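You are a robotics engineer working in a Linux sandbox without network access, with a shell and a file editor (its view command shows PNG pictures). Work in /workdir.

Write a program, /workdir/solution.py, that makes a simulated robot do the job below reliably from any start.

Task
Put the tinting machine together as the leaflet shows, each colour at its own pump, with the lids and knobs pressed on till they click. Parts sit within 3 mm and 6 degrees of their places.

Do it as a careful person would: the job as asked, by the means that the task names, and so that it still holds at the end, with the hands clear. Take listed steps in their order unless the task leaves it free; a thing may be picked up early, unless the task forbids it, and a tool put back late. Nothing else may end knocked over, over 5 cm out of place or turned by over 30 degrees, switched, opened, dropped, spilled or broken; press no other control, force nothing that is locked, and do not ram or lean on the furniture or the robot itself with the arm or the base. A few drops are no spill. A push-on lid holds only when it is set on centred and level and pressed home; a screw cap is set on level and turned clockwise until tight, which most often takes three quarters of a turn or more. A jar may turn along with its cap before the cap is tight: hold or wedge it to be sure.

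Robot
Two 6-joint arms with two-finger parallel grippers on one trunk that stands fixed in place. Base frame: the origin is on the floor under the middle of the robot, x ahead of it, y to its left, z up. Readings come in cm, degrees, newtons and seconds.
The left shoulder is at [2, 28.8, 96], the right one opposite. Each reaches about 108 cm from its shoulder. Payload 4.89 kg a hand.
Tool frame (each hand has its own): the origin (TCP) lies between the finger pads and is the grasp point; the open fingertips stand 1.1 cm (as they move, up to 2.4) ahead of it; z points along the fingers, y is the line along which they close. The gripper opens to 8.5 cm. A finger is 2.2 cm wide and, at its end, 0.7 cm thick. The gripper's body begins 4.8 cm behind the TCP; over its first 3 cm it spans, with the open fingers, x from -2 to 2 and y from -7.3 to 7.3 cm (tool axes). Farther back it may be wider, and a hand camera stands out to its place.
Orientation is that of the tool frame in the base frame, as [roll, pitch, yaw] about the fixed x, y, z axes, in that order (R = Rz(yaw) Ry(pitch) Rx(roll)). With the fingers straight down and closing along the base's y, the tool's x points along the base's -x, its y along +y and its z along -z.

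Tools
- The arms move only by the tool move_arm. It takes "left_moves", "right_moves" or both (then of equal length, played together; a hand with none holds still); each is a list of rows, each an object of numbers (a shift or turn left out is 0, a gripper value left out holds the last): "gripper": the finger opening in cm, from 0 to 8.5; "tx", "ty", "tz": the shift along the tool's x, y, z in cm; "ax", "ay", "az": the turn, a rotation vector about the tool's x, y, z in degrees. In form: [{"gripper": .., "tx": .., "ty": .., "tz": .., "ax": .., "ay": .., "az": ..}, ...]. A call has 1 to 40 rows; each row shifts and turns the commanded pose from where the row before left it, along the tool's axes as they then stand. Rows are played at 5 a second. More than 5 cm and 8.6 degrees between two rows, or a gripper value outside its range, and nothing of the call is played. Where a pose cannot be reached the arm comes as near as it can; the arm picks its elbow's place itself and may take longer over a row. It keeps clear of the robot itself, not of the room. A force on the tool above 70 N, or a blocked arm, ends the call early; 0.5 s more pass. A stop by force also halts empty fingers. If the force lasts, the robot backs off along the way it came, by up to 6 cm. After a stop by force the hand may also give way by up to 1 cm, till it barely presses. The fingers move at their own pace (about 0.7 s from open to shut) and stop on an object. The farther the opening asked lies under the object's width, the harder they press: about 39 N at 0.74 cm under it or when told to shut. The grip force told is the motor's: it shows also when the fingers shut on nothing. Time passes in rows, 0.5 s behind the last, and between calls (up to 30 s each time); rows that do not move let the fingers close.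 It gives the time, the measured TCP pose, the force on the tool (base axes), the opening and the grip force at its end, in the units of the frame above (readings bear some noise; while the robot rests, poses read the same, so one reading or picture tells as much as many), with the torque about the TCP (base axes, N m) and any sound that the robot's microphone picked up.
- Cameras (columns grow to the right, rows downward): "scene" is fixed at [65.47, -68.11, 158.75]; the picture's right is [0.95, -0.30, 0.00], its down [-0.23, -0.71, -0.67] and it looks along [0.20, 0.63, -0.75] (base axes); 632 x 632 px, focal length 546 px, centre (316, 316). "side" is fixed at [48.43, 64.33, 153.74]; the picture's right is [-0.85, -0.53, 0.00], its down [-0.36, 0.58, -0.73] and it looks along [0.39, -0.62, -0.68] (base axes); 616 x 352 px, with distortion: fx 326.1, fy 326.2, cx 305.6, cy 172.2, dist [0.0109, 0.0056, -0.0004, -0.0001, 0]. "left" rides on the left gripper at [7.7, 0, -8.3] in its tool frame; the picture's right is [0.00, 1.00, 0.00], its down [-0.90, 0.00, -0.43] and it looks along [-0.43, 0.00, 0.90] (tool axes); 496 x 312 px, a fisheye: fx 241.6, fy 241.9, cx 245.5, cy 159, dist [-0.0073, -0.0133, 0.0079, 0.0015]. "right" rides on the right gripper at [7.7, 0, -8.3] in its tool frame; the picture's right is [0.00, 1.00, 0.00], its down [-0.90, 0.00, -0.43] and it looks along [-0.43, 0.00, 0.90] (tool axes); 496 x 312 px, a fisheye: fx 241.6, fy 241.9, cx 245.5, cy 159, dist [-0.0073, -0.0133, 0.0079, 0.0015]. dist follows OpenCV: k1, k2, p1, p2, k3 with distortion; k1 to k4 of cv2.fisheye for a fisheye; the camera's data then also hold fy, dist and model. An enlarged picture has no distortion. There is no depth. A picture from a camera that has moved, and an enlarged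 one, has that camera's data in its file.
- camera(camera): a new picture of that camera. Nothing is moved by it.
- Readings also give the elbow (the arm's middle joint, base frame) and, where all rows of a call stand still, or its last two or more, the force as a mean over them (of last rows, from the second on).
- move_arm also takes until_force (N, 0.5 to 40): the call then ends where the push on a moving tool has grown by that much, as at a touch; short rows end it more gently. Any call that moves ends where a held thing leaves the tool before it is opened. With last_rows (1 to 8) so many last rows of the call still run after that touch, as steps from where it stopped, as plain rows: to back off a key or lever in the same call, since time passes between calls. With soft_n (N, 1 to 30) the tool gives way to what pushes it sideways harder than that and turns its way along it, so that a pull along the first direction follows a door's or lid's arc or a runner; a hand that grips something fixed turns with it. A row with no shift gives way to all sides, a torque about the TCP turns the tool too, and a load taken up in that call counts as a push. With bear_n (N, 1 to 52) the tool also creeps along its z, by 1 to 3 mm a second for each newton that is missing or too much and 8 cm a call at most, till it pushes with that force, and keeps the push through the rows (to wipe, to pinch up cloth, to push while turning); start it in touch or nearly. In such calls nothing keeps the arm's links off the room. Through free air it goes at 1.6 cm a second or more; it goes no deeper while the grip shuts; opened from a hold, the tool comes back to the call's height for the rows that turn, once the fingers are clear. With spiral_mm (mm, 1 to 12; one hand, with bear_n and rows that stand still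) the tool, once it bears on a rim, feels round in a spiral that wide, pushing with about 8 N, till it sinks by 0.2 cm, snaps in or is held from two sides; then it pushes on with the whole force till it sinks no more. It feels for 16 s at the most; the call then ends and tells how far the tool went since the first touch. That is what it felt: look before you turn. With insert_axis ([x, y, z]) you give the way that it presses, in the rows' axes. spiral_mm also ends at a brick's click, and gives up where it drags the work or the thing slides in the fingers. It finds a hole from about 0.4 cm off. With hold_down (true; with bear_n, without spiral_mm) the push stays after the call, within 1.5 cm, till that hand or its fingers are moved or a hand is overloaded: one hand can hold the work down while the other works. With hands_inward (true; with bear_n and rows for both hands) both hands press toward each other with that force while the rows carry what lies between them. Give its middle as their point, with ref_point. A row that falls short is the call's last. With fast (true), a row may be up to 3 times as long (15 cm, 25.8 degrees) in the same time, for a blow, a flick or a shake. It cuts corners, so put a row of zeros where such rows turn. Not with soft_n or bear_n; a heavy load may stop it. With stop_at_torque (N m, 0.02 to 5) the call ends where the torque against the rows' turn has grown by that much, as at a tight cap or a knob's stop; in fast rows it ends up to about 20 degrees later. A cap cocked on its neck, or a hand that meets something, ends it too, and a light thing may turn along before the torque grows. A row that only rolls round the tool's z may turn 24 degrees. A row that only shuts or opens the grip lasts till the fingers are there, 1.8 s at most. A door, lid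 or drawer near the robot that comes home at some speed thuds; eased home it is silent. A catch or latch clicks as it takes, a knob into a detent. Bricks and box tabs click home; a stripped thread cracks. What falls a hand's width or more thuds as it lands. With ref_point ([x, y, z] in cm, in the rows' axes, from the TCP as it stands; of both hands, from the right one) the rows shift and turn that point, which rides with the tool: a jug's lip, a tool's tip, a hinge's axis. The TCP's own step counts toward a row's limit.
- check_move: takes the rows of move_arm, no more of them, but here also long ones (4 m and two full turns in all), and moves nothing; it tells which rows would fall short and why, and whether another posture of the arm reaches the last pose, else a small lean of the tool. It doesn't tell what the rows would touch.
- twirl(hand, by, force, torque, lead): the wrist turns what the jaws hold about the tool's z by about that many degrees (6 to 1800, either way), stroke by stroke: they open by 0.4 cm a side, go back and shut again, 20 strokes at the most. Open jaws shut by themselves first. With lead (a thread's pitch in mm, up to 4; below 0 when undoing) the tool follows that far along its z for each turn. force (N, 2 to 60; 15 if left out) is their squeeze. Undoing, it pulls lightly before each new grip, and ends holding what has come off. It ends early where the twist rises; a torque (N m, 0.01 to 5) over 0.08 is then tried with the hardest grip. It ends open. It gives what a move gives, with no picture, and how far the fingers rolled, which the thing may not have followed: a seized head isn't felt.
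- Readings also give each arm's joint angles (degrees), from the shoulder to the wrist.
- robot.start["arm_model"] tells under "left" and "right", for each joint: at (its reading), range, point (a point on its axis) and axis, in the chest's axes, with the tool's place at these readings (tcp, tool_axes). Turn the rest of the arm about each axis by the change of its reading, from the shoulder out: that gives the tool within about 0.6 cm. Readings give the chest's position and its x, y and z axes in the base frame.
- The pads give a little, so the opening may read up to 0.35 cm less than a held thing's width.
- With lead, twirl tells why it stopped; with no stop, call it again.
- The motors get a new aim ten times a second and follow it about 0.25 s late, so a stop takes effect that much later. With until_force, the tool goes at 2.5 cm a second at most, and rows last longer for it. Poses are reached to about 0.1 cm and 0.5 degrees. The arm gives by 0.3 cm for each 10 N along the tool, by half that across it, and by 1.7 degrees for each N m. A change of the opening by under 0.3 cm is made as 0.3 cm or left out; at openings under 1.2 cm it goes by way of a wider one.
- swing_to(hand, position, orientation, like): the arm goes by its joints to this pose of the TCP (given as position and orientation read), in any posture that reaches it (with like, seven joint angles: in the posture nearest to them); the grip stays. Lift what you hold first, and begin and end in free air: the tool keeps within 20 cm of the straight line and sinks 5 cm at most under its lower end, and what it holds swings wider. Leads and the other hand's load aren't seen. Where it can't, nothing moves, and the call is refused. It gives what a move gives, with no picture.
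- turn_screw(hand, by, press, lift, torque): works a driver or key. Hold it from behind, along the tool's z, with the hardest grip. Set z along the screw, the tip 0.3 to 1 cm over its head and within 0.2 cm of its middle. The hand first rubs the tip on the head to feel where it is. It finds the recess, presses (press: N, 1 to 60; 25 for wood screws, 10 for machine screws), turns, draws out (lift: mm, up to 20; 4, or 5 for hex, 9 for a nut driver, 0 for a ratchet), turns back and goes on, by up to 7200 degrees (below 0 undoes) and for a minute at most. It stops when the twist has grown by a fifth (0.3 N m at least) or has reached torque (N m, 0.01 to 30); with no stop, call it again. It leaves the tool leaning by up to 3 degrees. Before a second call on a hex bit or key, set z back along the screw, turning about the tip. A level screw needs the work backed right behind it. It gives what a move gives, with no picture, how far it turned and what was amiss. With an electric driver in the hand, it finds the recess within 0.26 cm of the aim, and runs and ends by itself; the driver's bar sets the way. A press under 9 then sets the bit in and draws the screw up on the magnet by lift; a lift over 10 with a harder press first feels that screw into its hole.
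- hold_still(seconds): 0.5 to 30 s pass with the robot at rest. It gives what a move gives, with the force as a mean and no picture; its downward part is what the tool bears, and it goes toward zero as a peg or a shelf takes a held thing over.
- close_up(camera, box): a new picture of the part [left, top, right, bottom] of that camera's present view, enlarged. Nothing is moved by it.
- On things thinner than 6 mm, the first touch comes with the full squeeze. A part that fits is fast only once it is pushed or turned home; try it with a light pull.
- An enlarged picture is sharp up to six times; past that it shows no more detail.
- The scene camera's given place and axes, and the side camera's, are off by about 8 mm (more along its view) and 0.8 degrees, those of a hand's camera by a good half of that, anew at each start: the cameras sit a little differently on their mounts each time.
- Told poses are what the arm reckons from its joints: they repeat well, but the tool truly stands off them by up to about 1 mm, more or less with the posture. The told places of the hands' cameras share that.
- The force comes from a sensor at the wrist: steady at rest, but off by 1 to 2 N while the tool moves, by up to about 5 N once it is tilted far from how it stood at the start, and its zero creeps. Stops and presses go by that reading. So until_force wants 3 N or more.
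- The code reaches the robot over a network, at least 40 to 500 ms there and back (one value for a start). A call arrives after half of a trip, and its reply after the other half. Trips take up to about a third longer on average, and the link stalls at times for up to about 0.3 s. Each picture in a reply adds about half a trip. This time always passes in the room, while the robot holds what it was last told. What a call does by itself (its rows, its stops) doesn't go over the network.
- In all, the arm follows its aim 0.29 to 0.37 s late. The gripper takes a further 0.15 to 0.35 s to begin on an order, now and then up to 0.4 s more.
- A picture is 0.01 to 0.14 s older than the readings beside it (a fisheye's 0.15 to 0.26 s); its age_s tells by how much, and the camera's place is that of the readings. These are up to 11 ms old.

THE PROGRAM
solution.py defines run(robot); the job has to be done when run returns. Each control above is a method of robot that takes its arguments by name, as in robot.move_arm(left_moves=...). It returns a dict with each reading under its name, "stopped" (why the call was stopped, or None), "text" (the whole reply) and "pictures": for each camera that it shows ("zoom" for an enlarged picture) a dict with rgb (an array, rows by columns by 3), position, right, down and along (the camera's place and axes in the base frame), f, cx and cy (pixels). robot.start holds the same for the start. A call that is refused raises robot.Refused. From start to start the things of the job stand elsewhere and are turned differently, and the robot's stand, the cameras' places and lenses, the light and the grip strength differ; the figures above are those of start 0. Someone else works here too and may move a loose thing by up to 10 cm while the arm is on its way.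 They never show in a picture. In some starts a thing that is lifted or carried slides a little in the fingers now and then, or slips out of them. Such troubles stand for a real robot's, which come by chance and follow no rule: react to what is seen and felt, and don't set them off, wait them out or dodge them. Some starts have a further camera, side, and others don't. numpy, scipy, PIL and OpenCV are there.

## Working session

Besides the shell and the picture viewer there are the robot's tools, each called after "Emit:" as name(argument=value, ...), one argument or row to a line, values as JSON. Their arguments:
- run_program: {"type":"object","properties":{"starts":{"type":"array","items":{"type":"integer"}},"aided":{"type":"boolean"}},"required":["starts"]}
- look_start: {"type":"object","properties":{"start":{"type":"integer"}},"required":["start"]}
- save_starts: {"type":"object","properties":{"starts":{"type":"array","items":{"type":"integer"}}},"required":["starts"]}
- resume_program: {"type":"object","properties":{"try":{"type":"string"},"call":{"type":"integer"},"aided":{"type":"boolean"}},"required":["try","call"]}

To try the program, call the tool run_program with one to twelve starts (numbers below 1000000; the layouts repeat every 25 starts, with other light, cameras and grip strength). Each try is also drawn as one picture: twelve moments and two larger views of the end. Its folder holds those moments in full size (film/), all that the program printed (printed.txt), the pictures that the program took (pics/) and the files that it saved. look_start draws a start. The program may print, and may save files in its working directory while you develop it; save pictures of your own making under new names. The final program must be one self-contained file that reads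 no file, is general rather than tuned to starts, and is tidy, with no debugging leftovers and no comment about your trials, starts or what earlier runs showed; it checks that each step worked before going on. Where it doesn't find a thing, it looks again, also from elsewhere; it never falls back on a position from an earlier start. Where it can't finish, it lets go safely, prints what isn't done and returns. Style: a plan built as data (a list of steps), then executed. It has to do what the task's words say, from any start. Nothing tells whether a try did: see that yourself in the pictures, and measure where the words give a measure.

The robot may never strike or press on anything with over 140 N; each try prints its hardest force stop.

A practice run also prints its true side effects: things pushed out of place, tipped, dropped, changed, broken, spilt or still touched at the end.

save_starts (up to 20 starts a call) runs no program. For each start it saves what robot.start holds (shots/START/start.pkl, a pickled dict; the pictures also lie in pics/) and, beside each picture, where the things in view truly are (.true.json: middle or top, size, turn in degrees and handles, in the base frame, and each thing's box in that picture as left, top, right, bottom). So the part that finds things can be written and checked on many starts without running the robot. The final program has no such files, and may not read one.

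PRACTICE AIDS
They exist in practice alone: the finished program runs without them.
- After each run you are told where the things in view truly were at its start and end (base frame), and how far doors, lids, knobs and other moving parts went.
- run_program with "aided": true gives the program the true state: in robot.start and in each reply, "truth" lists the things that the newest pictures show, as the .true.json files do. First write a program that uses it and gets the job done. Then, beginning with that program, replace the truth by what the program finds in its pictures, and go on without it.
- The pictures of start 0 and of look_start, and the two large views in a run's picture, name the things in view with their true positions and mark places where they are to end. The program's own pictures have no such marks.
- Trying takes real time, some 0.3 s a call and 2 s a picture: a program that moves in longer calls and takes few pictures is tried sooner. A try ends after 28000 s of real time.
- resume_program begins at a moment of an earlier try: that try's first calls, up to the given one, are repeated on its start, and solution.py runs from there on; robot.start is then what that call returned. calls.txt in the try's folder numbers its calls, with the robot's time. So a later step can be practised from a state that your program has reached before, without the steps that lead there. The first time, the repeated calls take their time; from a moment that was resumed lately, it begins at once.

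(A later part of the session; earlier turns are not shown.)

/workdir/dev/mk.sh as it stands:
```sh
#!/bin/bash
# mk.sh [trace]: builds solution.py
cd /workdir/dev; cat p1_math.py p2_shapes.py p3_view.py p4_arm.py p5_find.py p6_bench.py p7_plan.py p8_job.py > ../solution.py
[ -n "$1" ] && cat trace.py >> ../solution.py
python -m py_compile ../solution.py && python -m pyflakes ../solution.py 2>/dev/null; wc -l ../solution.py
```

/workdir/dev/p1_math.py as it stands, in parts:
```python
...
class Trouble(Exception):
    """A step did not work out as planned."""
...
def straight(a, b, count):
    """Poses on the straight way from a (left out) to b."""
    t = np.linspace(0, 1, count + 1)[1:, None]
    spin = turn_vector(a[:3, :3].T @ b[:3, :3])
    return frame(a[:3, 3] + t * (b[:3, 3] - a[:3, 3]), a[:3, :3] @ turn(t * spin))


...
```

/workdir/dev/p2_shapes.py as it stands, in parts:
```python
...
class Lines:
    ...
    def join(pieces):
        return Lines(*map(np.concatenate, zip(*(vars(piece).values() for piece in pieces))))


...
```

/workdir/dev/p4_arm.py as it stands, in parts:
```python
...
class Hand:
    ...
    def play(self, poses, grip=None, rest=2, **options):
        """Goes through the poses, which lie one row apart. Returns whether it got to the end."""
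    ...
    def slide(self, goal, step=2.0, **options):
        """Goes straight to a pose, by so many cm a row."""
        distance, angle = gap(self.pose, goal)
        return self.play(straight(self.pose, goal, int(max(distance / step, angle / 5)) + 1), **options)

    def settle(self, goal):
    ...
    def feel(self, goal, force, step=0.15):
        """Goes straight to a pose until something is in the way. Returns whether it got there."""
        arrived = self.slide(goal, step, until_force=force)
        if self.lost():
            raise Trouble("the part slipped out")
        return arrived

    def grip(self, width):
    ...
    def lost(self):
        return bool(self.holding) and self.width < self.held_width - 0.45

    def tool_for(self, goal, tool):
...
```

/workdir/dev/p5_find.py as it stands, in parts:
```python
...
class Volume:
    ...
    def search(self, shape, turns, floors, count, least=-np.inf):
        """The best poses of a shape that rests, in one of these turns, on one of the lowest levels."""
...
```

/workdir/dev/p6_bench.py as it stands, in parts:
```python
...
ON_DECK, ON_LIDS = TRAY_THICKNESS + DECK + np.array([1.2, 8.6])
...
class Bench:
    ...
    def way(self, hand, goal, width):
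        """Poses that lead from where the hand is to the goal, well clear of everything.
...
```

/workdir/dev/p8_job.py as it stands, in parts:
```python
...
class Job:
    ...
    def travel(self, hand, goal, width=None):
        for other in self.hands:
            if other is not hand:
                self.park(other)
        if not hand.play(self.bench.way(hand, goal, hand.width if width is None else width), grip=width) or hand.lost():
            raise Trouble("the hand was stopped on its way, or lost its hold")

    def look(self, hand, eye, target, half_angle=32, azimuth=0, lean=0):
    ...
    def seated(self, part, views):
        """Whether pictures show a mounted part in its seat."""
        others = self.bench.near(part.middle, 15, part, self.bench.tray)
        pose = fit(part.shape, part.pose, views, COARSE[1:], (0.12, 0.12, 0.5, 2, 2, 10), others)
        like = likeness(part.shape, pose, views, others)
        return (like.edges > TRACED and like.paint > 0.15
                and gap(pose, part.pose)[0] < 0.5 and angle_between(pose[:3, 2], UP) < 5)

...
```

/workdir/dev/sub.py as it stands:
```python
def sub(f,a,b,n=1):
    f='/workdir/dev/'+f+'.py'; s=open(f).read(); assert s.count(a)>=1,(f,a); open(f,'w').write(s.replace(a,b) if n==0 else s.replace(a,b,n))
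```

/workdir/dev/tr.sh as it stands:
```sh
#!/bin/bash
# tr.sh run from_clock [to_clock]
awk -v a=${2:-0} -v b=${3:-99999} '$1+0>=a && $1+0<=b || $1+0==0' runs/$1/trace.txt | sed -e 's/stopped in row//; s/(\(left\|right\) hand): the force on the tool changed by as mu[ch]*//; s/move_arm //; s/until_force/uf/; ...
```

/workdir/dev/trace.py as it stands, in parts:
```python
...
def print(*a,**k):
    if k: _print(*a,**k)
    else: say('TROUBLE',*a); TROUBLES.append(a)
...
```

```bash
cd /workdir; python - <<'E'
exec(open('dev/sub.py').read())
sub('p8_job','like.paint > 0.15','like.paint > 0.08')
sub('p4_arm','''        return self.play(straight(self.pose, goal, int(max(distance / step, angle / 5)) + 1), **options)
''','''        arrived = self.play(straight(self.pose, goal, int(max(distance / step, angle / 5)) + 1), **options)
        if self.lost():
            raise Trouble("the part slipped out")
        return arrived
''')
sub('p4_arm','''        arrived = self.slide(goal, step, until_force=force)
        if self.lost():
            raise Trouble("the part slipped out")
        return arrived
''','''        return self.slide(goal, step, until_force=force)
''')
sub('p4_arm','''        return bool(self.holding) and self.width < self.held_width - 0.45
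''','''        return bool(self.holding) and (self.width < self.held_width - 0.45 or "left the tool" in str(self.stopped))
''')
sub('p8_job','''        if not hand.play(self.bench.way(hand, goal, hand.width if width is None else width), grip=width) or hand.lost():
            raise Trouble("the hand was stopped on its way, or lost its hold")
''','''        if not hand.play(self.bench.way(hand, goal, hand.width if width is None else width), grip=width) or hand.lost():
            raise Trouble("the part slipped out" if hand.lost() else "the hand was stopped on its way")
''')
E
echo "dict(where=['lift','travel','travel','travel','thread'],most=4,p=.3)" > dev/FAULTS; dev/mk.sh t
```

```text
1892 ../solution.py
```

Emit:
run_program(
  starts=[130,131,136,137,146,135,142,148],
  aided=true,
)

```text
start 130: the program ran to its end; ended at 1122 s after 551 calls; force stops 0; side effects: none; picture: runs/020_start130/film.png
truly, at the start (base frame, cm): tinting machine middle [71.6, 2.0, 85.0], turned -90.0 degrees; red canister middle [77.1, 29.8, 84.7], turned -90.0 degrees; stirring paddle middle [92.0, 1.5, 82.7], turned -79.0 degrees; red plunger middle [72.8, -41.6, 81.0], turned 32.0 degrees; yellow canister middle [77.6, 43.5, 84.4], turned -29.0 degrees; stirring paddle middle [85.1, -9.6, 85.5], turned -99.0 degrees; yellow plunger middle [78.1, -33.2, 84.2], turned -14.0 degrees; blue canister middle [77.1, 21.4, 84.7], turned -90.0 degrees; stirring paddle middle [76.8, -24.5, 85.7], turned -60.0 degrees; blue plunger middle [81.7, 8.6, 84.2], turned -18.0 degrees; canister lid middle [62.0, 38.7, 81.6], turned -54.0 degrees; grey stirrer knob middle [69.4, -16.2, 81.8], turned 3.0 degrees; canister lid middle [66.8, 29.6, 81.6], turned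 -90.0 degrees; grey stirrer knob middle [70.5, -21.5, 81.8], turned 65.0 degrees; canister lid middle [66.8, 20.8, 81.6], turned -90.0 degrees; grey stirrer knob middle [64.9, -30.7, 81.8], turned -73.0 degrees
truly, at the end (base frame, cm): tinting machine middle [71.6, 2.0, 85.0], turned -90.0 degrees; red canister middle [74.9, 10.9, 87.3], turned -161.0 degrees; stirring paddle middle [74.9, -7.0, 88.7], turned -64.0 degrees; red plunger middle [68.4, 11.0, 87.4], turned -167.0 degrees; yellow canister middle [74.9, 2.0, 87.3], turned -126.0 degrees; stirring paddle middle [74.8, 2.0, 88.7], turned -84.0 degrees; yellow plunger middle [68.4, 2.0, 87.4], turned -26.0 degrees; blue canister middle [74.8, -7.0, 87.3], turned -122.0 degrees; stirring paddle middle [74.8, 11.0, 88.7], turned -20.0 degrees; blue plunger middle [68.4, -7.0, 87.4], turned -49.0 degrees; canister lid middle [74.9, 10.9, 91.1], turned -77.0 degrees; grey stirrer knob middle [74.9, -7.0, 93.5], turned 88.0 degrees; canister lid middle [74.8, -7.0, 91.1], turned -117.0 degrees; grey stirrer knob middle [74.8, 2.0, 93.5], turned 34.0 degrees; canister lid middle [74.9, 2.0, 91.1], turned -59.0 degrees; grey stirrer knob middle [74.8, 11.0, 93.5], turned -48.0 degrees
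done 15 troubles 4 pics 139 real 1649s cpu 122s mem 330

start 131: the program ran to its end; ended at 805 s after 418 calls; force stops 0; side effects: tm plunger yellow is still touched; picture: runs/020_start131/film.png
truly, at the start (base frame, cm): tinting machine middle [76.9, 10.2, 84.9], turned 175.0 degrees; red canister middle [83.0, 26.7, 84.8], turned 75.0 degrees; stirring paddle middle [78.1, -2.3, 85.7], turned -176.0 degrees; red plunger middle [75.8, -29.5, 83.3], turned -31.0 degrees; yellow canister middle [64.0, 23.4, 84.7], turned 11.0 degrees; stirring paddle middle [84.7, -11.3, 85.5], turned 153.0 degrees; yellow plunger middle [63.2, -22.8, 84.2], turned 121.0 degrees; blue canister middle [83.6, 38.5, 84.8], turned -177.0 degrees; stirring paddle middle [67.9, -16.9, 85.7], turned -180.0 degrees; blue plunger middle [69.6, -10.7, 84.2], turned -121.0 degrees; canister lid middle [68.7, 48.8, 81.6], turned 95.0 degrees; grey stirrer knob middle [60.6, -10.1, 81.8], turned -131.0 degrees; canister lid middle [66.8, 39.6, 81.6], turned -90.0 degrees; grey stirrer knob middle [60.6, -16.5, 81.8], turned 109.0 degrees; canister lid middle [66.8, 30.8, 81.6], turned -90.0 degrees; grey stirrer knob middle [64.8, -27.7, 81.8], turned -118.0 degrees
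truly, at the end (base frame, cm): tinting machine middle [76.9, 10.2, 84.9], turned 175.0 degrees; red canister middle [85.6, 6.2, 87.1], turned 35.0 degrees; stirring paddle middle [76.7, 7.1, 88.7], turned -166.0 degrees; red plunger middle [75.8, -29.5, 83.3], turned -31.0 degrees; yellow canister middle [76.7, 7.0, 87.2], turned -31.0 degrees; stirring paddle middle [67.8, 7.9, 88.7], turned 180.0 degrees; yellow plunger middle [39.6, -52.5, 111.8], turned 110.0 degrees; blue canister middle [67.7, 7.8, 87.3], turned 8.0 degrees; stirring paddle middle [85.6, 6.3, 88.6], turned -160.0 degrees; blue plunger middle [69.6, -10.7, 84.2], turned -121.0 degrees; canister lid middle [67.7, 7.8, 91.1], turned 55.0 degrees; grey stirrer knob middle [67.8, 7.9, 93.5], turned -121.0 degrees; canister lid middle [85.6, 6.2, 91.0], turned -111.0 degrees; grey stirrer knob middle [85.6, 6.3, 93.4], turned 148.0 degrees; canister lid middle [76.7, 7.0, 91.1], turned -113.0 degrees; grey stirrer knob middle [76.7, 7.0, 93.4], turned 180.0 degrees
done 12 troubles 11 pics 98 real 1236s cpu 82s mem 330

start 136: the program ran to its end; ended at 1162 s after 543 calls; force stops 0; side effects: none; picture: runs/020_start136/film.png
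truly, at the start (base frame, cm): tinting machine middle [76.6, 7.0, 85.0], turned -90.0 degrees; red canister middle [89.3, 20.0, 84.8], turned 18.0 degrees; stirring paddle middle [83.0, -11.2, 85.7], turned -20.0 degrees; red plunger middle [66.1, -30.8, 84.2], turned 84.0 degrees; yellow canister middle [87.6, 49.7, 84.3], turned -145.0 degrees; stirring paddle middle [79.9, -21.4, 85.7], turned -140.0 degrees; yellow plunger middle [88.6, -19.3, 83.3], turned 102.0 degrees; blue canister middle [79.8, 36.0, 84.7], turned 90.0 degrees; stirring paddle middle [88.7, -30.2, 85.8], turned 146.0 degrees; blue plunger middle [69.8, -24.7, 84.2], turned -103.0 degrees; canister lid middle [69.1, 42.8, 81.6], turned -63.0 degrees; grey stirrer knob middle [66.2, -7.0, 81.8], turned -76.0 degrees; canister lid middle [71.8, 34.6, 81.6], turned -90.0 degrees; grey stirrer knob middle [71.5, -17.5, 81.8], turned 57.0 degrees; canister lid middle [71.8, 25.8, 81.6], turned -90.0 degrees; grey stirrer knob middle [65.5, -24.3, 81.8], turned 98.0 degrees
truly, at the end (base frame, cm): tinting machine middle [76.6, 7.0, 85.0], turned -90.0 degrees; red canister middle [79.9, 16.0, 87.3], turned -21.0 degrees; stirring paddle middle [79.9, 7.0, 88.7], turned 53.0 degrees; red plunger middle [73.4, 15.9, 87.4], turned 121.0 degrees; yellow canister middle [79.9, 7.0, 87.3], turned 106.0 degrees; stirring paddle middle [80.0, 16.0, 88.7], turned -108.0 degrees; yellow plunger middle [73.5, 7.0, 87.4], turned 124.0 degrees; blue canister middle [79.9, -2.0, 87.3], turned 138.0 degrees; stirring paddle middle [79.9, -2.0, 88.7], turned 170.0 degrees; blue plunger middle [73.4, -2.1, 87.4], turned -119.0 degrees; canister lid middle [79.9, 16.0, 91.1], turned -51.0 degrees; grey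 stirrer knob middle [79.9, 7.0, 93.5], turned -70.0 degrees; canister lid middle [79.9, 7.0, 91.1], turned -108.0 degrees; grey stirrer knob middle [79.9, -2.0, 93.5], turned 149.0 degrees; canister lid middle [79.9, -2.0, 91.1], turned -47.0 degrees; grey stirrer knob middle [80.0, 16.0, 93.5], turned 159.0 degrees
done 15 troubles 5 pics 136 real 1709s cpu 139s mem 327

start 137: the program ran to its end; ended at 1104 s after 532 calls; force stops 0; side effects: none; picture: runs/020_start137/film.png
truly, at the start (base frame, cm): tinting machine middle [81.6, 7.0, 85.0], turned -90.0 degrees; red canister middle [85.9, 26.1, 84.7], turned 80.0 degrees; stirring paddle middle [98.4, 0.1, 82.1], turned -15.0 degrees; red plunger middle [79.4, -21.6, 84.2], turned -75.0 degrees; yellow canister middle [90.8, 49.3, 84.3], turned -152.0 degrees; stirring paddle middle [86.0, -19.5, 85.7], turned 3.0 degrees; yellow plunger middle [79.8, -34.5, 83.3], turned 41.0 degrees; blue canister middle [93.5, 8.1, 84.6], turned 93.0 degrees; stirring paddle middle [86.9, -31.0, 85.7], turned 166.0 degrees; blue plunger middle [94.0, -27.7, 83.3], turned 144.0 degrees; canister lid middle [80.3, 47.6, 81.5], turned -151.0 degrees; grey stirrer knob middle [74.8, -13.0, 81.8], turned -90.0 degrees; canister lid middle [76.8, 34.6, 81.6], turned -90.0 degrees; grey stirrer knob middle [72.6, -18.7, 81.8], turned -111.0 degrees; canister lid middle [76.8, 25.8, 81.6], turned -90.0 degrees; grey stirrer knob middle [73.5, -31.5, 81.8], turned -36.0 degrees
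truly, at the end (base frame, cm): tinting machine middle [81.6, 7.0, 85.0], turned -90.0 degrees; red canister middle [84.8, 16.0, 87.3], turned 75.0 degrees; stirring paddle middle [84.8, 16.0, 88.7], turned -111.0 degrees; red plunger middle [78.4, 16.0, 87.4], turned -50.0 degrees; yellow canister middle [84.8, 7.0, 87.3], turned 83.0 degrees; stirring paddle middle [84.8, -2.0, 88.7], turned 22.0 degrees; yellow plunger middle [78.4, 7.0, 87.4], turned 66.0 degrees; blue canister middle [84.9, -2.0, 87.3], turned 48.0 degrees; stirring paddle middle [84.9, 7.0, 88.7], turned -158.0 degrees; blue plunger middle [78.5, -2.0, 87.4], turned 170.0 degrees; canister lid middle [84.9, -2.0, 91.1], turned 113.0 degrees; grey stirrer knob middle [84.9, 7.0, 93.5], turned -76.0 degrees; canister lid middle [84.8, 16.0, 91.1], turned -95.0 degrees; grey stirrer knob middle [84.8, -2.0, 93.5], turned -99.0 degrees; canister lid middle [84.8, 7.0, 91.1], turned -44.0 degrees; grey stirrer knob middle [84.8, 16.0, 93.5], turned 0.0 degrees
done 15 troubles 5 pics 129 real 1601s cpu 103s mem 337

start 146: the program ran to its end; ended at 1066 s after 502 calls; force stops 0; side effects: none; picture: runs/020_start146/film.png
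truly, at the start (base frame, cm): tinting machine middle [71.6, -8.0, 85.0], turned -90.0 degrees; red canister middle [79.2, 13.3, 84.7], turned 77.0 degrees; stirring paddle middle [80.0, -26.1, 85.7], turned 66.0 degrees; red plunger middle [84.2, -17.2, 83.3], turned 41.0 degrees; yellow canister middle [74.7, 22.4, 84.7], turned -52.0 degrees; stirring paddle middle [61.5, -36.0, 85.7], turned 97.0 degrees; yellow plunger middle [71.1, -46.1, 84.2], turned 23.0 degrees; blue canister middle [84.2, 21.2, 84.8], turned 166.0 degrees; stirring paddle middle [82.4, -44.8, 85.7], turned 168.0 degrees; blue plunger middle [83.8, -9.5, 83.3], turned 177.0 degrees; canister lid middle [64.0, 33.2, 81.4], turned 23.0 degrees; grey stirrer knob middle [66.0, -29.9, 81.8], turned 145.0 degrees; canister lid middle [62.6, 18.5, 81.6], turned 3.0 degrees; grey stirrer knob middle [69.9, -38.8, 81.8], turned 116.0 degrees; canister lid middle [69.9, 11.3, 81.6], turned 178.0 degrees; grey stirrer knob middle [63.9, -46.9, 81.8], turned 26.0 degrees
truly, at the end (base frame, cm): tinting machine middle [71.6, -8.0, 85.0], turned -90.0 degrees; red canister middle [74.8, 0.9, 87.3], turned -11.0 degrees; stirring paddle middle [75.0, -8.0, 88.7], turned 80.0 degrees; red plunger middle [68.4, 0.9, 87.4], turned 26.0 degrees; yellow canister middle [74.9, -8.0, 87.3], turned -66.0 degrees; stirring paddle middle [74.8, 1.0, 88.7], turned 131.0 degrees; yellow plunger middle [68.4, -8.0, 87.4], turned 39.0 degrees; blue canister middle [74.8, -17.0, 87.3], turned 170.0 degrees; stirring paddle middle [74.9, -17.0, 88.7], turned -177.0 degrees; blue plunger middle [68.4, -17.0, 87.4], turned -148.0 degrees; canister lid middle [74.8, 0.9, 91.1], turned -83.0 degrees; grey stirrer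 knob middle [75.0, -8.0, 93.5], turned 160.0 degrees; canister lid middle [74.9, -8.0, 91.1], turned -14.0 degrees; grey stirrer knob middle [74.9, -17.0, 93.5], turned 70.0 degrees; canister lid middle [74.8, -17.0, 91.1], turned 143.0 degrees; grey stirrer knob middle [74.8, 1.0, 93.5], turned 69.0 degrees
done 15 troubles 5 pics 120 real 1484s cpu 81s mem 334

start 135: the program ran to its end; ended at 884 s after 433 calls; force stops 0; side effects: none; picture: runs/020_start135/film.png
truly, at the start (base frame, cm): tinting machine middle [86.5, 1.1, 84.9], turned 165.0 degrees; red canister middle [83.1, 26.1, 84.7], turned -99.0 degrees; stirring paddle middle [90.1, -14.2, 85.7], turned -171.0 degrees; red plunger middle [73.9, -31.5, 84.2], turned -78.0 degrees; yellow canister middle [92.1, 39.1, 84.7], turned 30.0 degrees; stirring paddle middle [88.4, -26.0, 85.7], turned -45.0 degrees; yellow plunger middle [70.6, -37.6, 84.2], turned -91.0 degrees; blue canister middle [93.5, 16.4, 84.8], turned -95.0 degrees; stirring paddle middle [94.0, -34.3, 85.8], turned 99.0 degrees; blue plunger middle [82.6, -36.0, 84.2], turned -13.0 degrees; canister lid middle [78.5, 40.3, 81.6], turned -33.0 degrees; grey stirrer knob middle [77.8, -13.6, 81.8], turned 139.0 degrees; canister lid middle [73.9, 30.9, 81.6], turned 121.0 degrees; grey stirrer knob middle [71.3, -26.6, 81.8], turned -9.0 degrees; canister lid middle [81.5, 17.2, 81.6], turned -129.0 degrees; grey stirrer knob middle [74.9, -39.8, 81.3], turned 174.0 degrees
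truly, at the end (base frame, cm): tinting machine middle [86.5, 1.1, 84.9], turned 165.0 degrees; red canister middle [94.5, -4.2, 87.1], turned -139.0 degrees; stirring paddle middle [77.1, 0.3, 88.7], turned -158.0 degrees; red plunger middle [96.0, 2.0, 87.2], turned -75.0 degrees; yellow canister middle [85.8, -1.9, 87.2], turned -40.0 degrees; stirring paddle middle [94.5, -4.3, 88.6], turned -26.0 degrees; yellow plunger middle [87.3, 4.2, 87.3], turned -18.0 degrees; blue canister middle [77.0, 0.3, 87.3], turned -136.0 degrees; stirring paddle middle [85.8, -1.9, 88.7], turned 121.0 degrees; blue plunger middle [78.6, 6.5, 87.4], turned 52.0 degrees; canister lid middle [85.8, -1.9, 91.1], turned -64.0 degrees; grey stirrer knob middle [85.8, -1.9, 93.4], turned 151.0 degrees; canister lid middle [77.1, 0.3, 91.1], turned 105.0 degrees; grey stirrer knob middle [94.5, -4.3, 93.4], turned 24.0 degrees; canister lid middle [94.5, -4.3, 91.0], turned -158.0 degrees; grey stirrer knob middle [77.2, 0.3, 93.5], turned -155.0 degrees
done 15 troubles 5 pics 106 real 1308s cpu 73s mem 329

start 142: the program ran to its end; ended at 909 s after 483 calls; force stops 0; side effects: none; picture: runs/020_start142/film.png
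truly, at the start (base frame, cm): tinting machine middle [71.6, 12.0, 85.0], turned -90.0 degrees; red canister middle [80.4, 34.9, 84.7], turned 143.0 degrees; stirring paddle middle [70.7, -11.5, 85.7], turned 155.0 degrees; red plunger middle [81.6, -0.7, 84.2], turned -172.0 degrees; yellow canister middle [84.2, 46.6, 84.6], turned 95.0 degrees; stirring paddle middle [78.4, -16.0, 85.7], turned -45.0 degrees; yellow plunger middle [69.2, -5.0, 84.2], turned 90.0 degrees; blue canister middle [71.6, 54.3, 84.3], turned -69.0 degrees; stirring paddle middle [67.2, -23.9, 85.7], turned 95.0 degrees; blue plunger middle [61.7, 11.9, 84.2], turned 44.0 degrees; canister lid middle [62.6, 53.6, 81.3], turned -58.0 degrees; grey stirrer knob middle [63.4, -9.5, 81.8], turned 81.0 degrees; canister lid middle [62.8, 39.8, 81.6], turned -75.0 degrees; grey stirrer knob middle [65.9, -17.6, 81.8], turned 17.0 degrees; canister lid middle [66.8, 30.8, 81.6], turned -90.0 degrees; grey stirrer knob middle [70.1, -30.0, 80.9], turned -169.0 degrees
truly, at the end (base frame, cm): tinting machine middle [71.6, 12.0, 85.0], turned -90.0 degrees; red canister middle [74.9, 21.0, 87.3], turned 136.0 degrees; stirring paddle middle [74.9, 12.0, 88.7], turned 179.0 degrees; red plunger middle [68.4, 21.0, 87.4], turned 112.0 degrees; yellow canister middle [74.9, 12.0, 87.3], turned 46.0 degrees; stirring paddle middle [74.9, 3.0, 88.7], turned -33.0 degrees; yellow plunger middle [68.4, 12.0, 87.4], turned 114.0 degrees; blue canister middle [74.8, 2.9, 87.3], turned 18.0 degrees; stirring paddle middle [74.9, 21.0, 88.7], turned 139.0 degrees; blue plunger middle [68.4, 2.9, 87.4], turned 28.0 degrees; canister lid middle [74.8, 2.9, 91.1], turned -142.0 degrees; grey stirrer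 knob middle [74.9, 12.0, 93.5], turned 95.0 degrees; canister lid middle [74.9, 21.0, 91.1], turned -91.0 degrees; grey stirrer knob middle [74.9, 21.0, 93.5], turned 51.0 degrees; canister lid middle [74.9, 12.0, 91.1], turned -167.0 degrees; grey stirrer knob middle [74.9, 3.0, 93.5], turned -65.0 degrees
done 15 troubles 4 pics 112 real 1331s cpu 86s mem 332

start 148: the program ran to its end; ended at 1347 s after 533 calls; force stops 0; side effects: none; picture: runs/020_start148/film.png
truly, at the start (base frame, cm): tinting machine middle [76.6, -3.0, 85.0], turned -90.0 degrees; red canister middle [82.1, 24.8, 84.7], turned -90.0 degrees; stirring paddle middle [89.7, -21.1, 85.5], turned 114.0 degrees; red plunger middle [77.5, -28.9, 84.2], turned -28.0 degrees; yellow canister middle [83.0, 39.1, 84.3], turned 52.0 degrees; stirring paddle middle [89.0, -31.5, 85.8], turned 18.0 degrees; yellow plunger middle [71.8, -31.9, 84.2], turned -169.0 degrees; blue canister middle [82.1, 16.4, 84.7], turned -90.0 degrees; stirring paddle middle [83.7, -48.3, 82.2], turned -49.0 degrees; blue plunger middle [80.8, -20.0, 84.2], turned -141.0 degrees; canister lid middle [70.9, 37.8, 81.5], turned 76.0 degrees; grey stirrer knob middle [71.5, -25.0, 81.8], turned -135.0 degrees; canister lid middle [71.8, 24.6, 81.6], turned -90.0 degrees; grey stirrer knob middle [65.7, -31.5, 81.8], turned 64.0 degrees; canister lid middle [74.1, 16.2, 81.6], turned 5.0 degrees; grey stirrer knob middle [76.6, -44.9, 80.9], turned -51.0 degrees
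truly, at the end (base frame, cm): tinting machine middle [76.6, -3.0, 85.0], turned -90.0 degrees; red canister middle [79.8, 6.0, 87.3], turned -76.0 degrees; stirring paddle middle [79.9, 6.0, 88.7], turned 124.0 degrees; red plunger middle [73.4, 6.0, 87.4], turned -4.0 degrees; yellow canister middle [79.9, -3.0, 87.3], turned -45.0 degrees; stirring paddle middle [79.8, -11.9, 88.7], turned -120.0 degrees; yellow plunger middle [73.4, -3.0, 87.4], turned -144.0 degrees; blue canister middle [79.8, -12.0, 87.3], turned -124.0 degrees; stirring paddle middle [80.0, -3.0, 88.7], turned -35.0 degrees; blue plunger middle [73.5, -12.0, 87.4], turned 164.0 degrees; canister lid middle [79.8, 6.0, 91.1], turned -11.0 degrees; grey stirrer knob middle [80.0, -3.0, 93.5], turned -81.0 degrees; canister lid middle [79.9, -3.0, 91.1], turned -103.0 degrees; grey stirrer knob middle [79.9, 6.0, 93.5], turned 88.0 degrees; canister lid middle [79.8, -12.0, 91.1], turned -21.0 degrees; grey stirrer knob middle [79.8, -11.9, 93.5], turned 51.0 degrees
done 15 troubles 4 pics 123 real 1804s cpu 140s mem 333
```

```bash
cd /workdir; for r in 130 131 136 137 146 135 142 148; do echo "=== $r"; grep -E "INJECT|TROUBLE|SEARCH|FOUND" runs/020_start$r/trace.txt | cut -c1-110 | sed 's/TROUBLE mount//; s/  */ /g' | tr '\n' '|'; echo; done; W=170 dev/tr.sh 020_start131 725 810
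```

```text
=== 130
 66.5 SEARCH EVERYWHERE ['paddle']| 286.5 SEARCH EVERYWHERE ['paddle']| 525.7 INJECT drop in travel paddle row 23 of 27| 533.2 paddle 3 of 3: the part slipped out| 550.4 FOUND IN SEAT paddle| 630.0 INJECT drop in travel lid row 6 of 16| 634.3 lid 2 of 3: the part slipped out| 660.7 INJECT drop in travel lid row 15 of 16| 666.5 lid 2 of 3: the part slipped out| 676.9 FOUND IN SEAT lid| 703.3 INJECT drop in lift lid row 3 of 7| 706.6 lid 3 of 3: the part slipped out|
=== 131
 170.3 INJECT drop in travel blue canister row 9 of 17| 174.9 canister 2 of 3: the part slipped out| 482.5 INJECT drop in thread lid row 1 of 5| 485.5 lid 2 of 3: the part slipped out| 495.8 FOUND IN SEAT lid| 766.9 INJECT drop in lift yellow plunger row 1 of 7| 769.8 plunger 1 of 3: the part slipped out| 774.2 plunger 1 of 3: it sits badly in the hand| 778.9 plunger 1 of 3: it sits badly in the hand| 783.5 plunger 1 of 3: it sits badly in the hand| 788.2 plunger 1 of 3: it sits badly in the hand| 792.8 plunger 1 of 3: it sits badly in the hand| 797.4 TROUBLE let go: it sits badly in the hand| 802.1 TROUBLE let go: it sits badly in the hand| 805.4 TROUBLE Not done: mount plunger 1 of 3; mount plunger 2 of 3; mount plunger 3 of 3; inspect the machine|
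=== 136
 133.0 INJECT drop in travel blue canister row 13 of 19| 138.6 canister 1 of 3: the part slipped out| 749.0 INJECT drop in thread knob row 1 of 5| 751.9 knob 2 of 3: the part slipped out| 770.2 FOUND IN SEAT knob| 808.7 INJECT drop in travel knob row 8 of 14| 813.2 knob 3 of 3: the part slipped out| 883.3 knob 3 of 3: the part slipped out| 978.5 INJECT drop in travel knob row 21 of 23| 986.0 knob 3 of 3: the part slipped out|1003.2 FOUND IN SEAT knob|
=== 137
 129.8 INJECT drop in lift red canister row 4 of 7| 133.4 canister 1 of 3: the part slipped out| 242.3 INJECT drop in lift blue canister row 4 of 7| 246.2 canister 3 of 3: the part slipped out| 381.7 paddle 2 of 3: the part slipped out| 548.6 INJECT drop in thread lid row 1 of 5| 551.6 lid 1 of 3: the part slipped out| 561.5 FOUND IN SEAT lid| 748.3 knob 2 of 3: the part slipped out|
=== 146
 173.8 INJECT drop in travel red canister row 2 of 15| 177.5 canister 2 of 3: the part slipped out| 224.8 INJECT drop in thread blue canister row 1 of 5| 228.1 canister 2 of 3: the part slipped out| 247.3 FOUND IN SEAT blue canister| 272.4 INJECT drop in travel red canister row 12 of 28| 278.0 canister 3 of 3: the part slipped out| 308.0 INJECT drop in lift red canister row 1 of 7| 311.4 canister 3 of 3: the part slipped out| 341.2 canister 3 of 3: the part is not where it was|
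=== 135
 141.9 canister 1 of 3: the part slipped out| 165.0 INJECT drop in travel red canister row 16 of 18| 171.0 canister 1 of 3: the part slipped out| 189.3 FOUND IN SEAT red canister| 257.1 INJECT drop in thread blue canister row 1 of 5| 260.3 canister 3 of 3: the part slipped out| 271.5 FOUND IN SEAT blue canister| 304.1 INJECT drop in travel paddle row 12 of 14| 309.1 paddle 1 of 3: the part slipped out| 317.6 FOUND IN SEAT paddle| 641.9 INJECT drop in travel knob row 9 of 13| 646.5 knob 2 of 3: the part slipped out| 655.1 FOUND IN SEAT knob|
=== 142
 127.8 INJECT drop in travel blue canister row 6 of 22| 131.6 canister 1 of 3: the part slipped out| 312.8 INJECT drop in travel paddle row 2 of 14| 315.7 paddle 2 of 3: the part slipped out| 372.4 INJECT drop in travel paddle row 2 of 13| 375.4 paddle 3 of 3: the part slipped out| 499.9 INJECT drop in travel lid row 12 of 23| 504.9 lid 2 of 3: the part slipped out|
=== 148
 330.6 INJECT drop in travel paddle row 3 of 17| 334.9 paddle 1 of 3: the part slipped out| 448.2 INJECT drop in travel paddle row 7 of 32| 453.7 paddle 2 of 3: the part slipped out| 493.5 INJECT drop in lift paddle row 2 of 7| 497.5 paddle 2 of 3: the part slipped out| 601.4 INJECT drop in lift paddle row 6 of 7| 606.5 paddle 3 of 3: the part slipped out|
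 728.8 mounted knob True e0.57 p1.00 ev24 off [-0.03 0.03 0.26] tilt 0.6 err [-0.07 -0.09 -0.1 ] tilt 0.4/0 pic 92
 736.8 {'uf': 38} STOP None heard snap F [-2.2, -2.1, 24.6] at [68.4, 8.15, 96.89]
 740.9 pressed
 740.9 mounted knob True e0.50 p1.00 ev21 off [0.01 0.02 0.18] tilt 0.6 err [-0.07 -0.09 0. ] tilt 0.4/0 pic 93
 740.9 locate red plunger [75.79 -29.47 83.35]
 749.3 located [75.77 -29.48 83.33] err [-0.03 0.02 0.03] tilt 0.0/0 pic 96
 749.3 pick yellow plunger [63.2 -22.8 84.2] t0 right cost 3.3 w2.38 th10 lean10 station 0.0
 755.1 hover e0.66 p1.00 ev43 moved [-0.06 -0.03 -0. ] err [-0.03 -0.05 0.05] tilt 0.0/0 pic 97
 766.9 width 2.4 F [-0.8 -0.9 -0.2]
 766.9 INJECT drop in lift yellow plunger row 1 of 7
 769.8 {'uf': 25} STOP the held thing left the tool (injected) F [-0.6, 0.0, 0.0] at [62.94, -22.85, 88.54]
 769.8 TROUBLE mount plunger 1 of 3: the part slipped out
 769.8 free hands [('left', None, 6.0), ('right', 'yellow plunger', 2.4)]
 774.2 TROUBLE mount plunger 1 of 3: it sits badly in the hand
 774.2 free hands [('left', None, 6.0), ('right', 'yellow plunger', 2.4)]
 778.9 TROUBLE mount plunger 1 of 3: it sits badly in the hand
 778.9 free hands [('left', None, 6.0), ('right', 'yellow plunger', 2.4)]
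 783.5 TROUBLE mount plunger 1 of 3: it sits badly in the hand
 783.5 free hands [('left', None, 6.0), ('right', 'yellow plunger', 2.4)]
 788.2 TROUBLE mount plunger 1 of 3: it sits badly in the hand
 788.2 free hands [('left', None, 6.0), ('right', 'yellow plunger', 2.4)]
 792.8 TROUBLE mount plunger 1 of 3: it sits badly in the hand
 792.8 free hands [('left', None, 6.0), ('right', 'yellow plunger', 2.4)]
 797.4 TROUBLE let go: it sits badly in the hand
 797.4 free hands [('left', None, 6.0), ('right', 'yellow plunger', 2.4)]
 802.1 TROUBLE let go: it sits badly in the hand
 805.4 TROUBLE Not done: mount plunger 1 of 3; mount plunger 2 of 3; mount plunger 3 of 3; inspect the machine; take the hands away
```

```bash
cd /workdir; W=150 dev/tr.sh 020_start136 855 910; echo; W=150 dev/tr.sh 020_start137 355 400; echo;  W=150 dev/tr.sh 020_start137 725 770; echo; W=150 dev/tr.sh 020_start135 120 160; echo; W=150 dev/tr.sh 020_start146 308 360; grep -l "left the tool;" runs/*/trace.txt
```

```text
 862.8 hover e0.44 p0.71 ev23 moved [-0.02 0.02 -0.02] err [-0.01 0.08 0.02] tilt 179.5/180 pic 101
 874.5 width 2.56 F [-0.2 0.4 0.6]
 883.3 {} STOP 28 (left hand): the held thing left the tool; the comma heard thud F [0.7, -3.0, 2.5] at [77.27, 40.57, 102.15]
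 883.3 TROUBLE mount knob 3 of 3: the part slipped out
 883.3 free hands [('left', 'knob', 1.6), ('right', None, 8.47)]
 885.6 locate knob [77.23 38.7 83.02]
 902.6 located [71.16 32.18 81.82] err [-0.04 -0.02 0.02] tilt 180.0/180 pic 107
 902.6 locate knob [71.16 32.18 81.82]

 360.0 short -0.06 True {'search': False} F [0.2 -0.1 5.5] lateral [-0.01 0.01]
 364.5 mounted paddle True e0.46 p0.60 ev17 off [-0.05 -0.01 0.1 ] tilt 0.3 err [-0.05 -0.01 0.07] tilt 0.1/0 pic 49
 364.5 pick paddle [86. -19.5 85.8] t0 right cost 2.4 w0.76 th10 lean10 station 9.0
 367.5 hover e0.71 p1.00 ev55 moved [-0.02 -0.02 -0. ] err [-0.02 -0.03 0.07] tilt 0.0/0 pic 50
 376.8 width 0.81 F [0.2 -0.6 0.1]
 381.7 {} STOP 9 (right hand): the held thing left the tool; the comma heard thud F [0.2, -1.0, 0.0] at [84.53, -2.46, 104.93]
 381.7 TROUBLE mount paddle 2 of 3: the part slipped out
 381.7 free hands [('left', None, 8.5), ('right', 'paddle', 0.0)]
 384.2 locate paddle [84.8 -2.33 83.02]
 392.8 mounted paddle False e0.03 p0.04 ev-25 off [-0.37 -0.01 -0.4 ] tilt 2.5 err [-0.04 -9.01 0.07] tilt 0.1/0 pic 53
 392.8 mounted paddle False e0.02 p0.04 ev-32 off [-0.08 0. -0.03] tilt 0.4 err [-0.04 -9.01 0.07] tilt 0.1/0 pic 53
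 392.8 mounted paddle False e0.03 p0.05 ev-24 off [-0.39 -0.01 -0.4 ] tilt 2.7 err [-0.04 -9.01 0.07] tilt 0.1/0 pic 53

 725.6 {'uf': 38} STOP None heard snap F [-1.2, -1.2, 19.0] at [84.86, 15.98, 96.97]
 729.9 pressed
 729.9 mounted knob True e0.60 p1.00 ev27 off [-0. 0.01 0.07] tilt 0.8 err [-0.03 -0.06 0.04] tilt 0.1/0 pic 87
 729.9 pick knob [72.6 -18.7 81.8] t0 right cost 2.4 w2.6 th20 lean20 station 0.0
 735.1 hover e0.62 p1.00 ev27 moved [0.02 0.02 0. ] err [0.03 -0.01 0.03] tilt 0.0/0 pic 88
 743.3 width 2.59 F [0.1 -0.4 0. ]
 748.3 {} STOP 9 (right hand): the held thing left the tool; the comma heard thud F [-0.1, -1.2, -0.1] at [80.48, -7.54, 100.71]
 748.3 TROUBLE mount knob 2 of 3: the part slipped out
 748.3 free hands [('left', None, 5.99), ('right', 'knob', 1.63)]
 750.7 locate knob [81.08 -7.36 83.02]
 765.8 located [86.17 -21.07 81.83] err [0.07 -0.07 0.03] tilt 180.0/180 pic 94
 765.8 locate knob [86.17 -21.07 81.83]

 122.9 located [93.55 16.44 84.74] err [0.05 0.04 -0.06] tilt 1.4/1 pic 26
 122.9 pick red canister [83.1 26.1 84.7] t0 left cost 2.6 w5.2 th30 lean30 station -9.0
 127.4 hover e0.64 p1.00 ev77 moved [-0. 0.05 -0.01] err [0.04 0. -0.04] tilt 0.0/0 pic 27
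 138.1 width 5.12 F [-0.3 1.2 1.1]
 141.9 {} STOP 5 (left hand): the held thing left the tool; the comman F [0.2, 0.1, 0.5] at [83.57, 25.03, 100.9]
 141.9 TROUBLE mount canister 1 of 3: the part slipped out
 141.9 free hands [('left', 'red canister', 4.24), ('right', None, 8.5)]
 144.3 locate red canister [84.13 25.01 82.97]
 151.4 located [82.28 26.45 84.66] err [-0.02 -0.05 -0.04] tilt 0.0/0 pic 30
 151.4 pick red canister [82.3 26.5 84.7] t0 left cost 2.6 w5.2 th30 lean30 station -9.0
 155.2 hover e0.63 p1.00 ev76 moved [0.02 0. -0.01] err [-0. -0.04 -0.05] tilt 0.0/0 pic 31

 308.0 width 5.12 F [0.3 0.3 0.7]
 308.0 INJECT drop in lift red canister row 1 of 7
 311.4 {'uf': 25} STOP the held thing left the tool (injected) F [-0.8, 0.1, 0.1] at [77.52, 10.58, 88.72]
 311.4 TROUBLE mount canister 3 of 3: the part slipped out
 311.4 free hands [('left', 'red canister', 5.12), ('right', None, 8.5)]
 323.5 {'uf': 4} STOP 18 F [-0.7, 0.0, 0.8] at [71.59, 23.23, 88.75]
 327.7 set down [71.66 23.27 80.9 ] t0
 329.1 locate red canister [71.66 23.22 85.15]
 337.1 located [71.64 23.24 84.7 ] err [0.04 0.04 -0. ] tilt 0.0/0 pic 47
 337.1 pick red canister [71.6 23.2 84.7] t0 left cost 0.3 w5.2 th0 lean0 station -9.0
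 341.2 hover e0.03 p0.17 ev-28 moved [0. 0. 0.] err [-3.96 4.24 -0. ] tilt 0.0/0 pic 48
 341.2 TROUBLE mount canister 3 of 3: the part is not where it was
 341.2 free hands [('left', None, 6.83), ('right', None, 8.5)]
 344.4 locate red canister [71.64 23.24 84.7 ]
 352.4 located [75.63 19.01 84.69] err [0.03 0.01 -0.01] tilt 0.0/0 pic 51
 352.4 pick red canister [75.6 19. 84.7] t0 left cost 0.3 w5.2 th-0 lean0 station -9.0
 356.1 hover e0.64 p1.00 ev85 moved [0.01 -0. -0. ] err [0.04 0.01 -0.01] tilt 0.0/0 pic 52
runs/014_start7/trace.txt
runs/015_start110/trace.txt
runs/016_start104/trace.txt
runs/016_start127/trace.txt
runs/017_start111/trace.txt
runs/017_start113/trace.txt
runs/017_start116/trace.txt
runs/018_start224/trace.txt
runs/018_start226/trace.txt
runs/018_start5200/trace.txt
runs/018_start731205/trace.txt
runs/019_start130/trace.txt
runs/019_start132/trace.txt
runs/019_start137/trace.txt
runs/019_start152/trace.txt
runs/020_start135/trace.txt
runs/020_start136/trace.txt
runs/020_start137/trace.txt
```

```bash
cd /workdir; grep -H -B2 -A1 "left the tool;" runs/01[4-9]*/trace.txt | sed 's/runs.//; s/.trace.txt//; s/  */ /g; s/the held thing left the tool; the comma[nd]*/LEFT/' | cut -c1-150 | grep -v "^--" | head -70
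```

```text
014_start7- 449.5 move_arm {'until_force': 4} STOP stopped in row 11 (left hand): the force on the tool changed by as muc heard None F [-0.3, -0.2, 1.
014_start7- 453.9 move_arm {'until_force': 36} STOP None heard snap F [-3.1, 3.0, 25.6] at [80.64, 10.95, 94.11]
014_start7: 455.4 move_arm {} STOP stopped in row 5 (left hand): LEFT heard None F [-0.6, -0.7, -0.5] at [80.49, 10.87, 95.77]
014_start7- 457.7 pressed
015_start110- 430.5 move_arm {'until_force': 4} STOP stopped in row 9 (left hand): the force on the tool changed by as much heard None F [0.2, -0.4, 1
015_start110- 434.9 move_arm {'until_force': 36} STOP None heard snap F [-5.5, 3.3, 24.9] at [77.79, 0.08, 94.14]
015_start110: 436.2 move_arm {} STOP stopped in row 4 (left hand): LEFT heard None F [0.0, 0.0, -0.7] at [77.72, 0.01, 95.58]
015_start110- 438.7 pressed
016_start104- 504.1 move_arm {'until_force': 4} STOP stopped in row 11 (left hand): the force on the tool changed by as muc heard None F [-0.7, 0.9, 1
016_start104- 507.6 move_arm {'until_force': 36} STOP None heard snap F [-6.5, 2.0, 27.2] at [70.31, 0.95, 94.1]
016_start104: 508.9 move_arm {} STOP stopped in row 4 (left hand): LEFT heard None F [-0.9, 1.3, 0.1] at [70.32, 1.07, 95.19]
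016_start104- 511.5 pressed
016_start104- 630.1 move_arm {'until_force': 4} STOP stopped in row 9 (right hand): the force on the tool changed by as muc heard None F [-0.5, -0.2, 
016_start104- 633.5 move_arm {'until_force': 36} STOP None heard snap F [-3.8, -1.5, 26.7] at [70.65, -16.46, 94.12]
016_start104: 634.8 move_arm {} STOP stopped in row 4 (right hand): LEFT heard None F [-0.9, -0.1, -0.8] at [70.51, -16.65, 95.24]
016_start104- 637.0 pressed
016_start127- 498.1 short 0.08 {'search': False} F [-0.2 -0.1 4.9] lateral [ 0.03 -0.03]
016_start127- 511.1 move_arm {'until_force': 4} STOP stopped in row 9 (left hand): the force on the tool changed by as much heard snap F [-0.2, 0.7, 1
016_start127: 516.2 move_arm {} STOP stopped in row 4 (left hand): LEFT heard None F [-0.1, 0.3, -0.3] at [75.65, 0.81, 95.57]
016_start127- 518.3 pressed
017_start111- 414.6 short 0.31 {'search': False} F [0.1 0.1 0.7] lateral [ 0.05 -0.02]
017_start111- 427.6 move_arm {'until_force': 38} STOP None heard snap F [-3.5, -1.6, 26.0] at [80.62, 15.78, 94.16]
017_start111: 429.0 move_arm {} STOP stopped in row 4 (left hand): LEFT heard None F [0.1, 0.0, -0.3] at [80.54, 15.92, 95.22]
017_start111- 431.6 pressed
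017_start113- 551.8 short 0.48 {'search': False} F [ 1. -1.8 2. ] lateral [ 0. -0.05]
017_start113- 564.9 move_arm {'until_force': 38} STOP None heard snap F [-2.5, 0.4, 25.5] at [75.54, 10.82, 94.08]
017_start113: 566.4 move_arm {} STOP stopped in row 5 (left hand): LEFT heard None F [0.2, -0.6, -0.7] at [75.53, 10.82, 95.64]
017_start113- 568.6 pressed
017_start116- 514.1 short 0.36 {'search': False} F [0. 0. 0.] lateral [-0.04 -0.04]
017_start116- 529.3 move_arm {'until_force': 38} STOP None heard snap F [-2.0, 0.0, 26.7] at [80.53, -7.71, 94.03]
017_start116: 530.7 move_arm {} STOP stopped in row 4 (right hand): LEFT heard None F [0.4, -0.5, 0.0] at [80.49, -7.87, 95.12]
017_start116- 532.8 pressed
018_start224- 486.9 short 0.35 True {'search': False} F [ 0.2 0.1 -0.5] lateral [-0.07 -0.03]
018_start224- 501.4 move_arm {'until_force': 38} STOP None heard snap F [-3.4, -0.1, 25.0] at [75.96, 2.51, 93.99]
018_start224: 502.5 move_arm {} STOP stopped in row 4 (left hand): LEFT heard None F [0.0, 0.1, -1.1] at [75.97, 2.71, 94.98]
018_start224- 504.8 pressed
018_start226- 485.1 short 0.27 True {'search': False} F [ 0.8 -0.2 -0.4] lateral [0.03 0.04]
018_start226- 499.5 move_arm {'until_force': 38} STOP None heard snap F [-3.2, 1.3, 28.3] at [70.61, 10.78, 94.15]
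018_start226: 501.3 move_arm {} STOP stopped in row 5 (left hand): LEFT heard None F [1.2, -0.1, -0.9] at [70.54, 10.8, 95.65]
018_start226- 503.9 pressed
018_start226- 600.5 short 0.30 True {'search': False} F [ 0.9 0.1 -0.6] lateral [-0.02 -0.04]
018_start226- 616.5 move_arm {'until_force': 38} STOP None heard snap F [-3.2, 2.1, 25.9] at [70.57, -7.44, 94.18]
018_start226: 618.4 move_arm {} STOP stopped in row 5 (left hand): LEFT heard None F [0.5, 0.3, -1.3] at [70.54, -7.27, 95.66]
018_start226- 621.0 pressed
018_start5200- 574.4 short 0.33 True {'search': False} F [-0.6 0.7 0.3] lateral [-0. -0.04]
018_start5200- 586.8 move_arm {'until_force': 38} STOP None heard snap F [-3.4, 1.9, 25.0] at [85.44, 5.58, 94.05]
018_start5200: 588.4 move_arm {} STOP stopped in row 5 (left hand): LEFT heard None F [-0.3, 0.7, -0.2] at [85.49, 5.73, 95.64]
018_start5200- 590.7 pressed
018_start731205- 479.2 short 0.39 True {'search': False} F [ 0.8 -0.3 0.3] lateral [-0.03 0.01]
018_start731205- 491.7 move_arm {'until_force': 38} STOP None heard snap F [-4.8, 1.1, 25.6] at [75.66, 10.79, 94.16]
018_start731205: 493.1 move_arm {} STOP stopped in row 5 (left hand): LEFT heard None F [0.0, -1.0, -0.4] at [75.51, 10.84, 95.75]
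018_start731205- 495.2 pressed
019_start130- 248.6 INJECT drop in thread red canister row 1 of 5
019_start130- 251.5 move_arm {} STOP the held thing left the tool (injected) heard None F [-0.7, -0.4, 0.7] at [74.8, 10.98, 94.18]
019_start130: 260.3 move_arm {'until_force': 5} STOP stopped in row 3 (left hand): LEFT heard None F [-0.5, -1.1, 2.4] at [74.75, 10.97, 90.92]
019_start130- 260.3 TROUBLE mount canister 2 of 3: the part slipped out
019_start132- 130.5 INJECT drop in thread blue canister row 1 of 5
019_start132- 133.2 move_arm {} STOP the held thing left the tool (injected) heard None F [0.0, -0.2, 0.1] at [79.6, -6.93, 94.32]
019_start132: 138.2 move_arm {} STOP stopped in row 2 (left hand): LEFT heard None F [0.1, -0.7, 0.6] at [79.76, -6.72, 92.35]
019_start132- 140.6 TROUBLE mount canister 1 of 3: the part slipped out
019_start137- 582.0 hover e0.61 p1.00 ev55 moved [-0.01 -0. -0.01] err [-0.01 -0.07 -0.03] tilt 15.4/15 pic 74
019_start137- 593.8 width 5.92 F [-0.4 -0.2 1.1]
019_start137: 599.3 move_arm {} STOP stopped in row 12 (left hand): LEFT heard thud F [-0.2, 0.2, 0.3] at [87.17, 25.39, 99.11]
019_start137- 599.3 TROUBLE mount lid 3 of 3: the hand was stopped on its way, or lost its hold
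019_start152- 634.2 mounted lid True e0.66 p1.00 ev54 off [-0.02 -0.04 0.07] tilt 0.6 err [ 0.09 0.04 -0.19] tilt 0.1/0 pic 69
019_start152- 646.1 move_arm {'until_force': 38} STOP None heard snap F [-3.7, -1.7, 27.7] at [76.55, -16.73, 94.12]
019_start152: 647.5 move_arm {} STOP stopped in row 4 (right hand): LEFT heard None F [-0.6, 0.2, -0.4] at [76.29, -16.81, 95.37]
019_start152- 649.8 pressed
```

```bash
cd /workdir; python - <<'E'
import glob,re,numpy as np
n=0
for f in sorted(glob.glob('runs/019*/trace.txt')+glob.glob('runs/02*/trace.txt')):
    last=''
    for l in open(f):
        if ' pick ' in l: last=' '.join(l.split()[2:4])
        m=re.search(r'hold e(\S+) .*foot moved \[(.*?)\] swung (\S+) err \[(.*?)\] tilt (\S+)/(\S+)',l)
        if m:
            n+=1; mv=np.array(m[2].split(),float); er=np.array(m[4].split(),float)
            if np.linalg.norm(mv)>.45 or float(m[3])>4 or np.linalg.norm(er)>.42 or abs(float(m[5])-float(m[6]))>4: print(f[5:17],last,' '.join(l.split())[:140])
        if ' short ' in l and ('False' in l.split('{')[0] or "'search': True" in l): print(f[5:17],last,' '.join(l.split())[:120])
print(n)
E
```

```text
019_start130 yellow canister 209.7 hold e0.48 p1.00 ev40 foot moved [ 0.21 -0.08 0.04] swung 0.6 err [ 0.29 -0.12 0.31] tilt 0.8/2 pic 43
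019_start137 blue canister 242.7 hold e0.39 p1.00 ev39 foot moved [ 0.83 0.33 -1.73] swung 3.7 err [ 0.05 -0.01 0.11] tilt 3.7/7 pic 41
020_start130 yellow canister 202.9 hold e0.48 p1.00 ev39 foot moved [0.25 0.01 0.03] swung 0.8 err [ 0.27 -0.03 0.34] tilt 0.6/2 pic 43
020_start130 blue canister 269.2 hold e0.62 p1.00 ev57 foot moved [0.08 0.08 0.09] swung 1.0 err [ 0.23 -0.17 0.34] tilt 1.2/0 pic 49
020_start130 paddle [ 386.6 hold e0.57 p1.00 ev41 foot moved [-0.08 0.01 -0.21] swung 0.3 err [-0.29 -0.07 0.36] tilt 0.2/0 pic 70
020_start130 lid [62.1 582.6 hold e0.47 p0.60 ev37 foot moved [ 0.19 0.06 -0. ] swung 0.7 err [ 0.36 -0.04 0.28] tilt 1.0/1 pic 89
020_start130 lid [69.4 738.0 hold e0.50 p0.93 ev38 foot moved [0.19 0.02 0.03] swung 0.4 err [ 0.38 -0.1 0.22] tilt 0.6/1 pic 107
020_start130 yellow plunger 965.7 short 4.91 False {'search': False} F [-0.8 0.4 -0.4] lateral [0.01 0.02]
020_start130 yellow plunger 986.2 short 0.13 True {'search': True} F [-0.8 0.4 0.4] lateral [0.02 0.02]
020_start130 blue plunger 1016.9 hold e0.63 p1.00 ev35 foot moved [0.03 0.11 0.08] swung 1.2 err [ 0.31 -0.05 0.28] tilt 1.6/0 pic 130
020_start130 blue plunger 1027.4 short 4.73 False {'search': False} F [-0.7 0. -0.1] lateral [ 0.15 -0.03]
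020_start130 blue plunger 1045.3 short 0.00 True {'search': True} F [ 0.9 -0.4 -0.5] lateral [ 0.15 -0.11]
020_start136 yellow canister 237.7 hold e0.51 p1.00 ev42 foot moved [ 0.32 -0.08 -0.32] swung 3.6 err [-0.03 0.01 -0.02] tilt 3.8/3 pic 41
020_start148 blue canister 244.0 hold e0.65 p1.00 ev72 foot moved [ 0.08 -0.03 -0.65] swung 2.4 err [0.01 0.09 0.08] tilt 2.1/2 pic 31
020_start148 blue plunger 1300.8 short 4.87 False {'search': False} F [ 0. -0.4 1.3] lateral [-0.04 0.02]
020_start148 blue plunger 1322.9 short 0.02 True {'search': True} F [ 0.7 -0.8 1. ] lateral [-0.02 -0.04]
178
```

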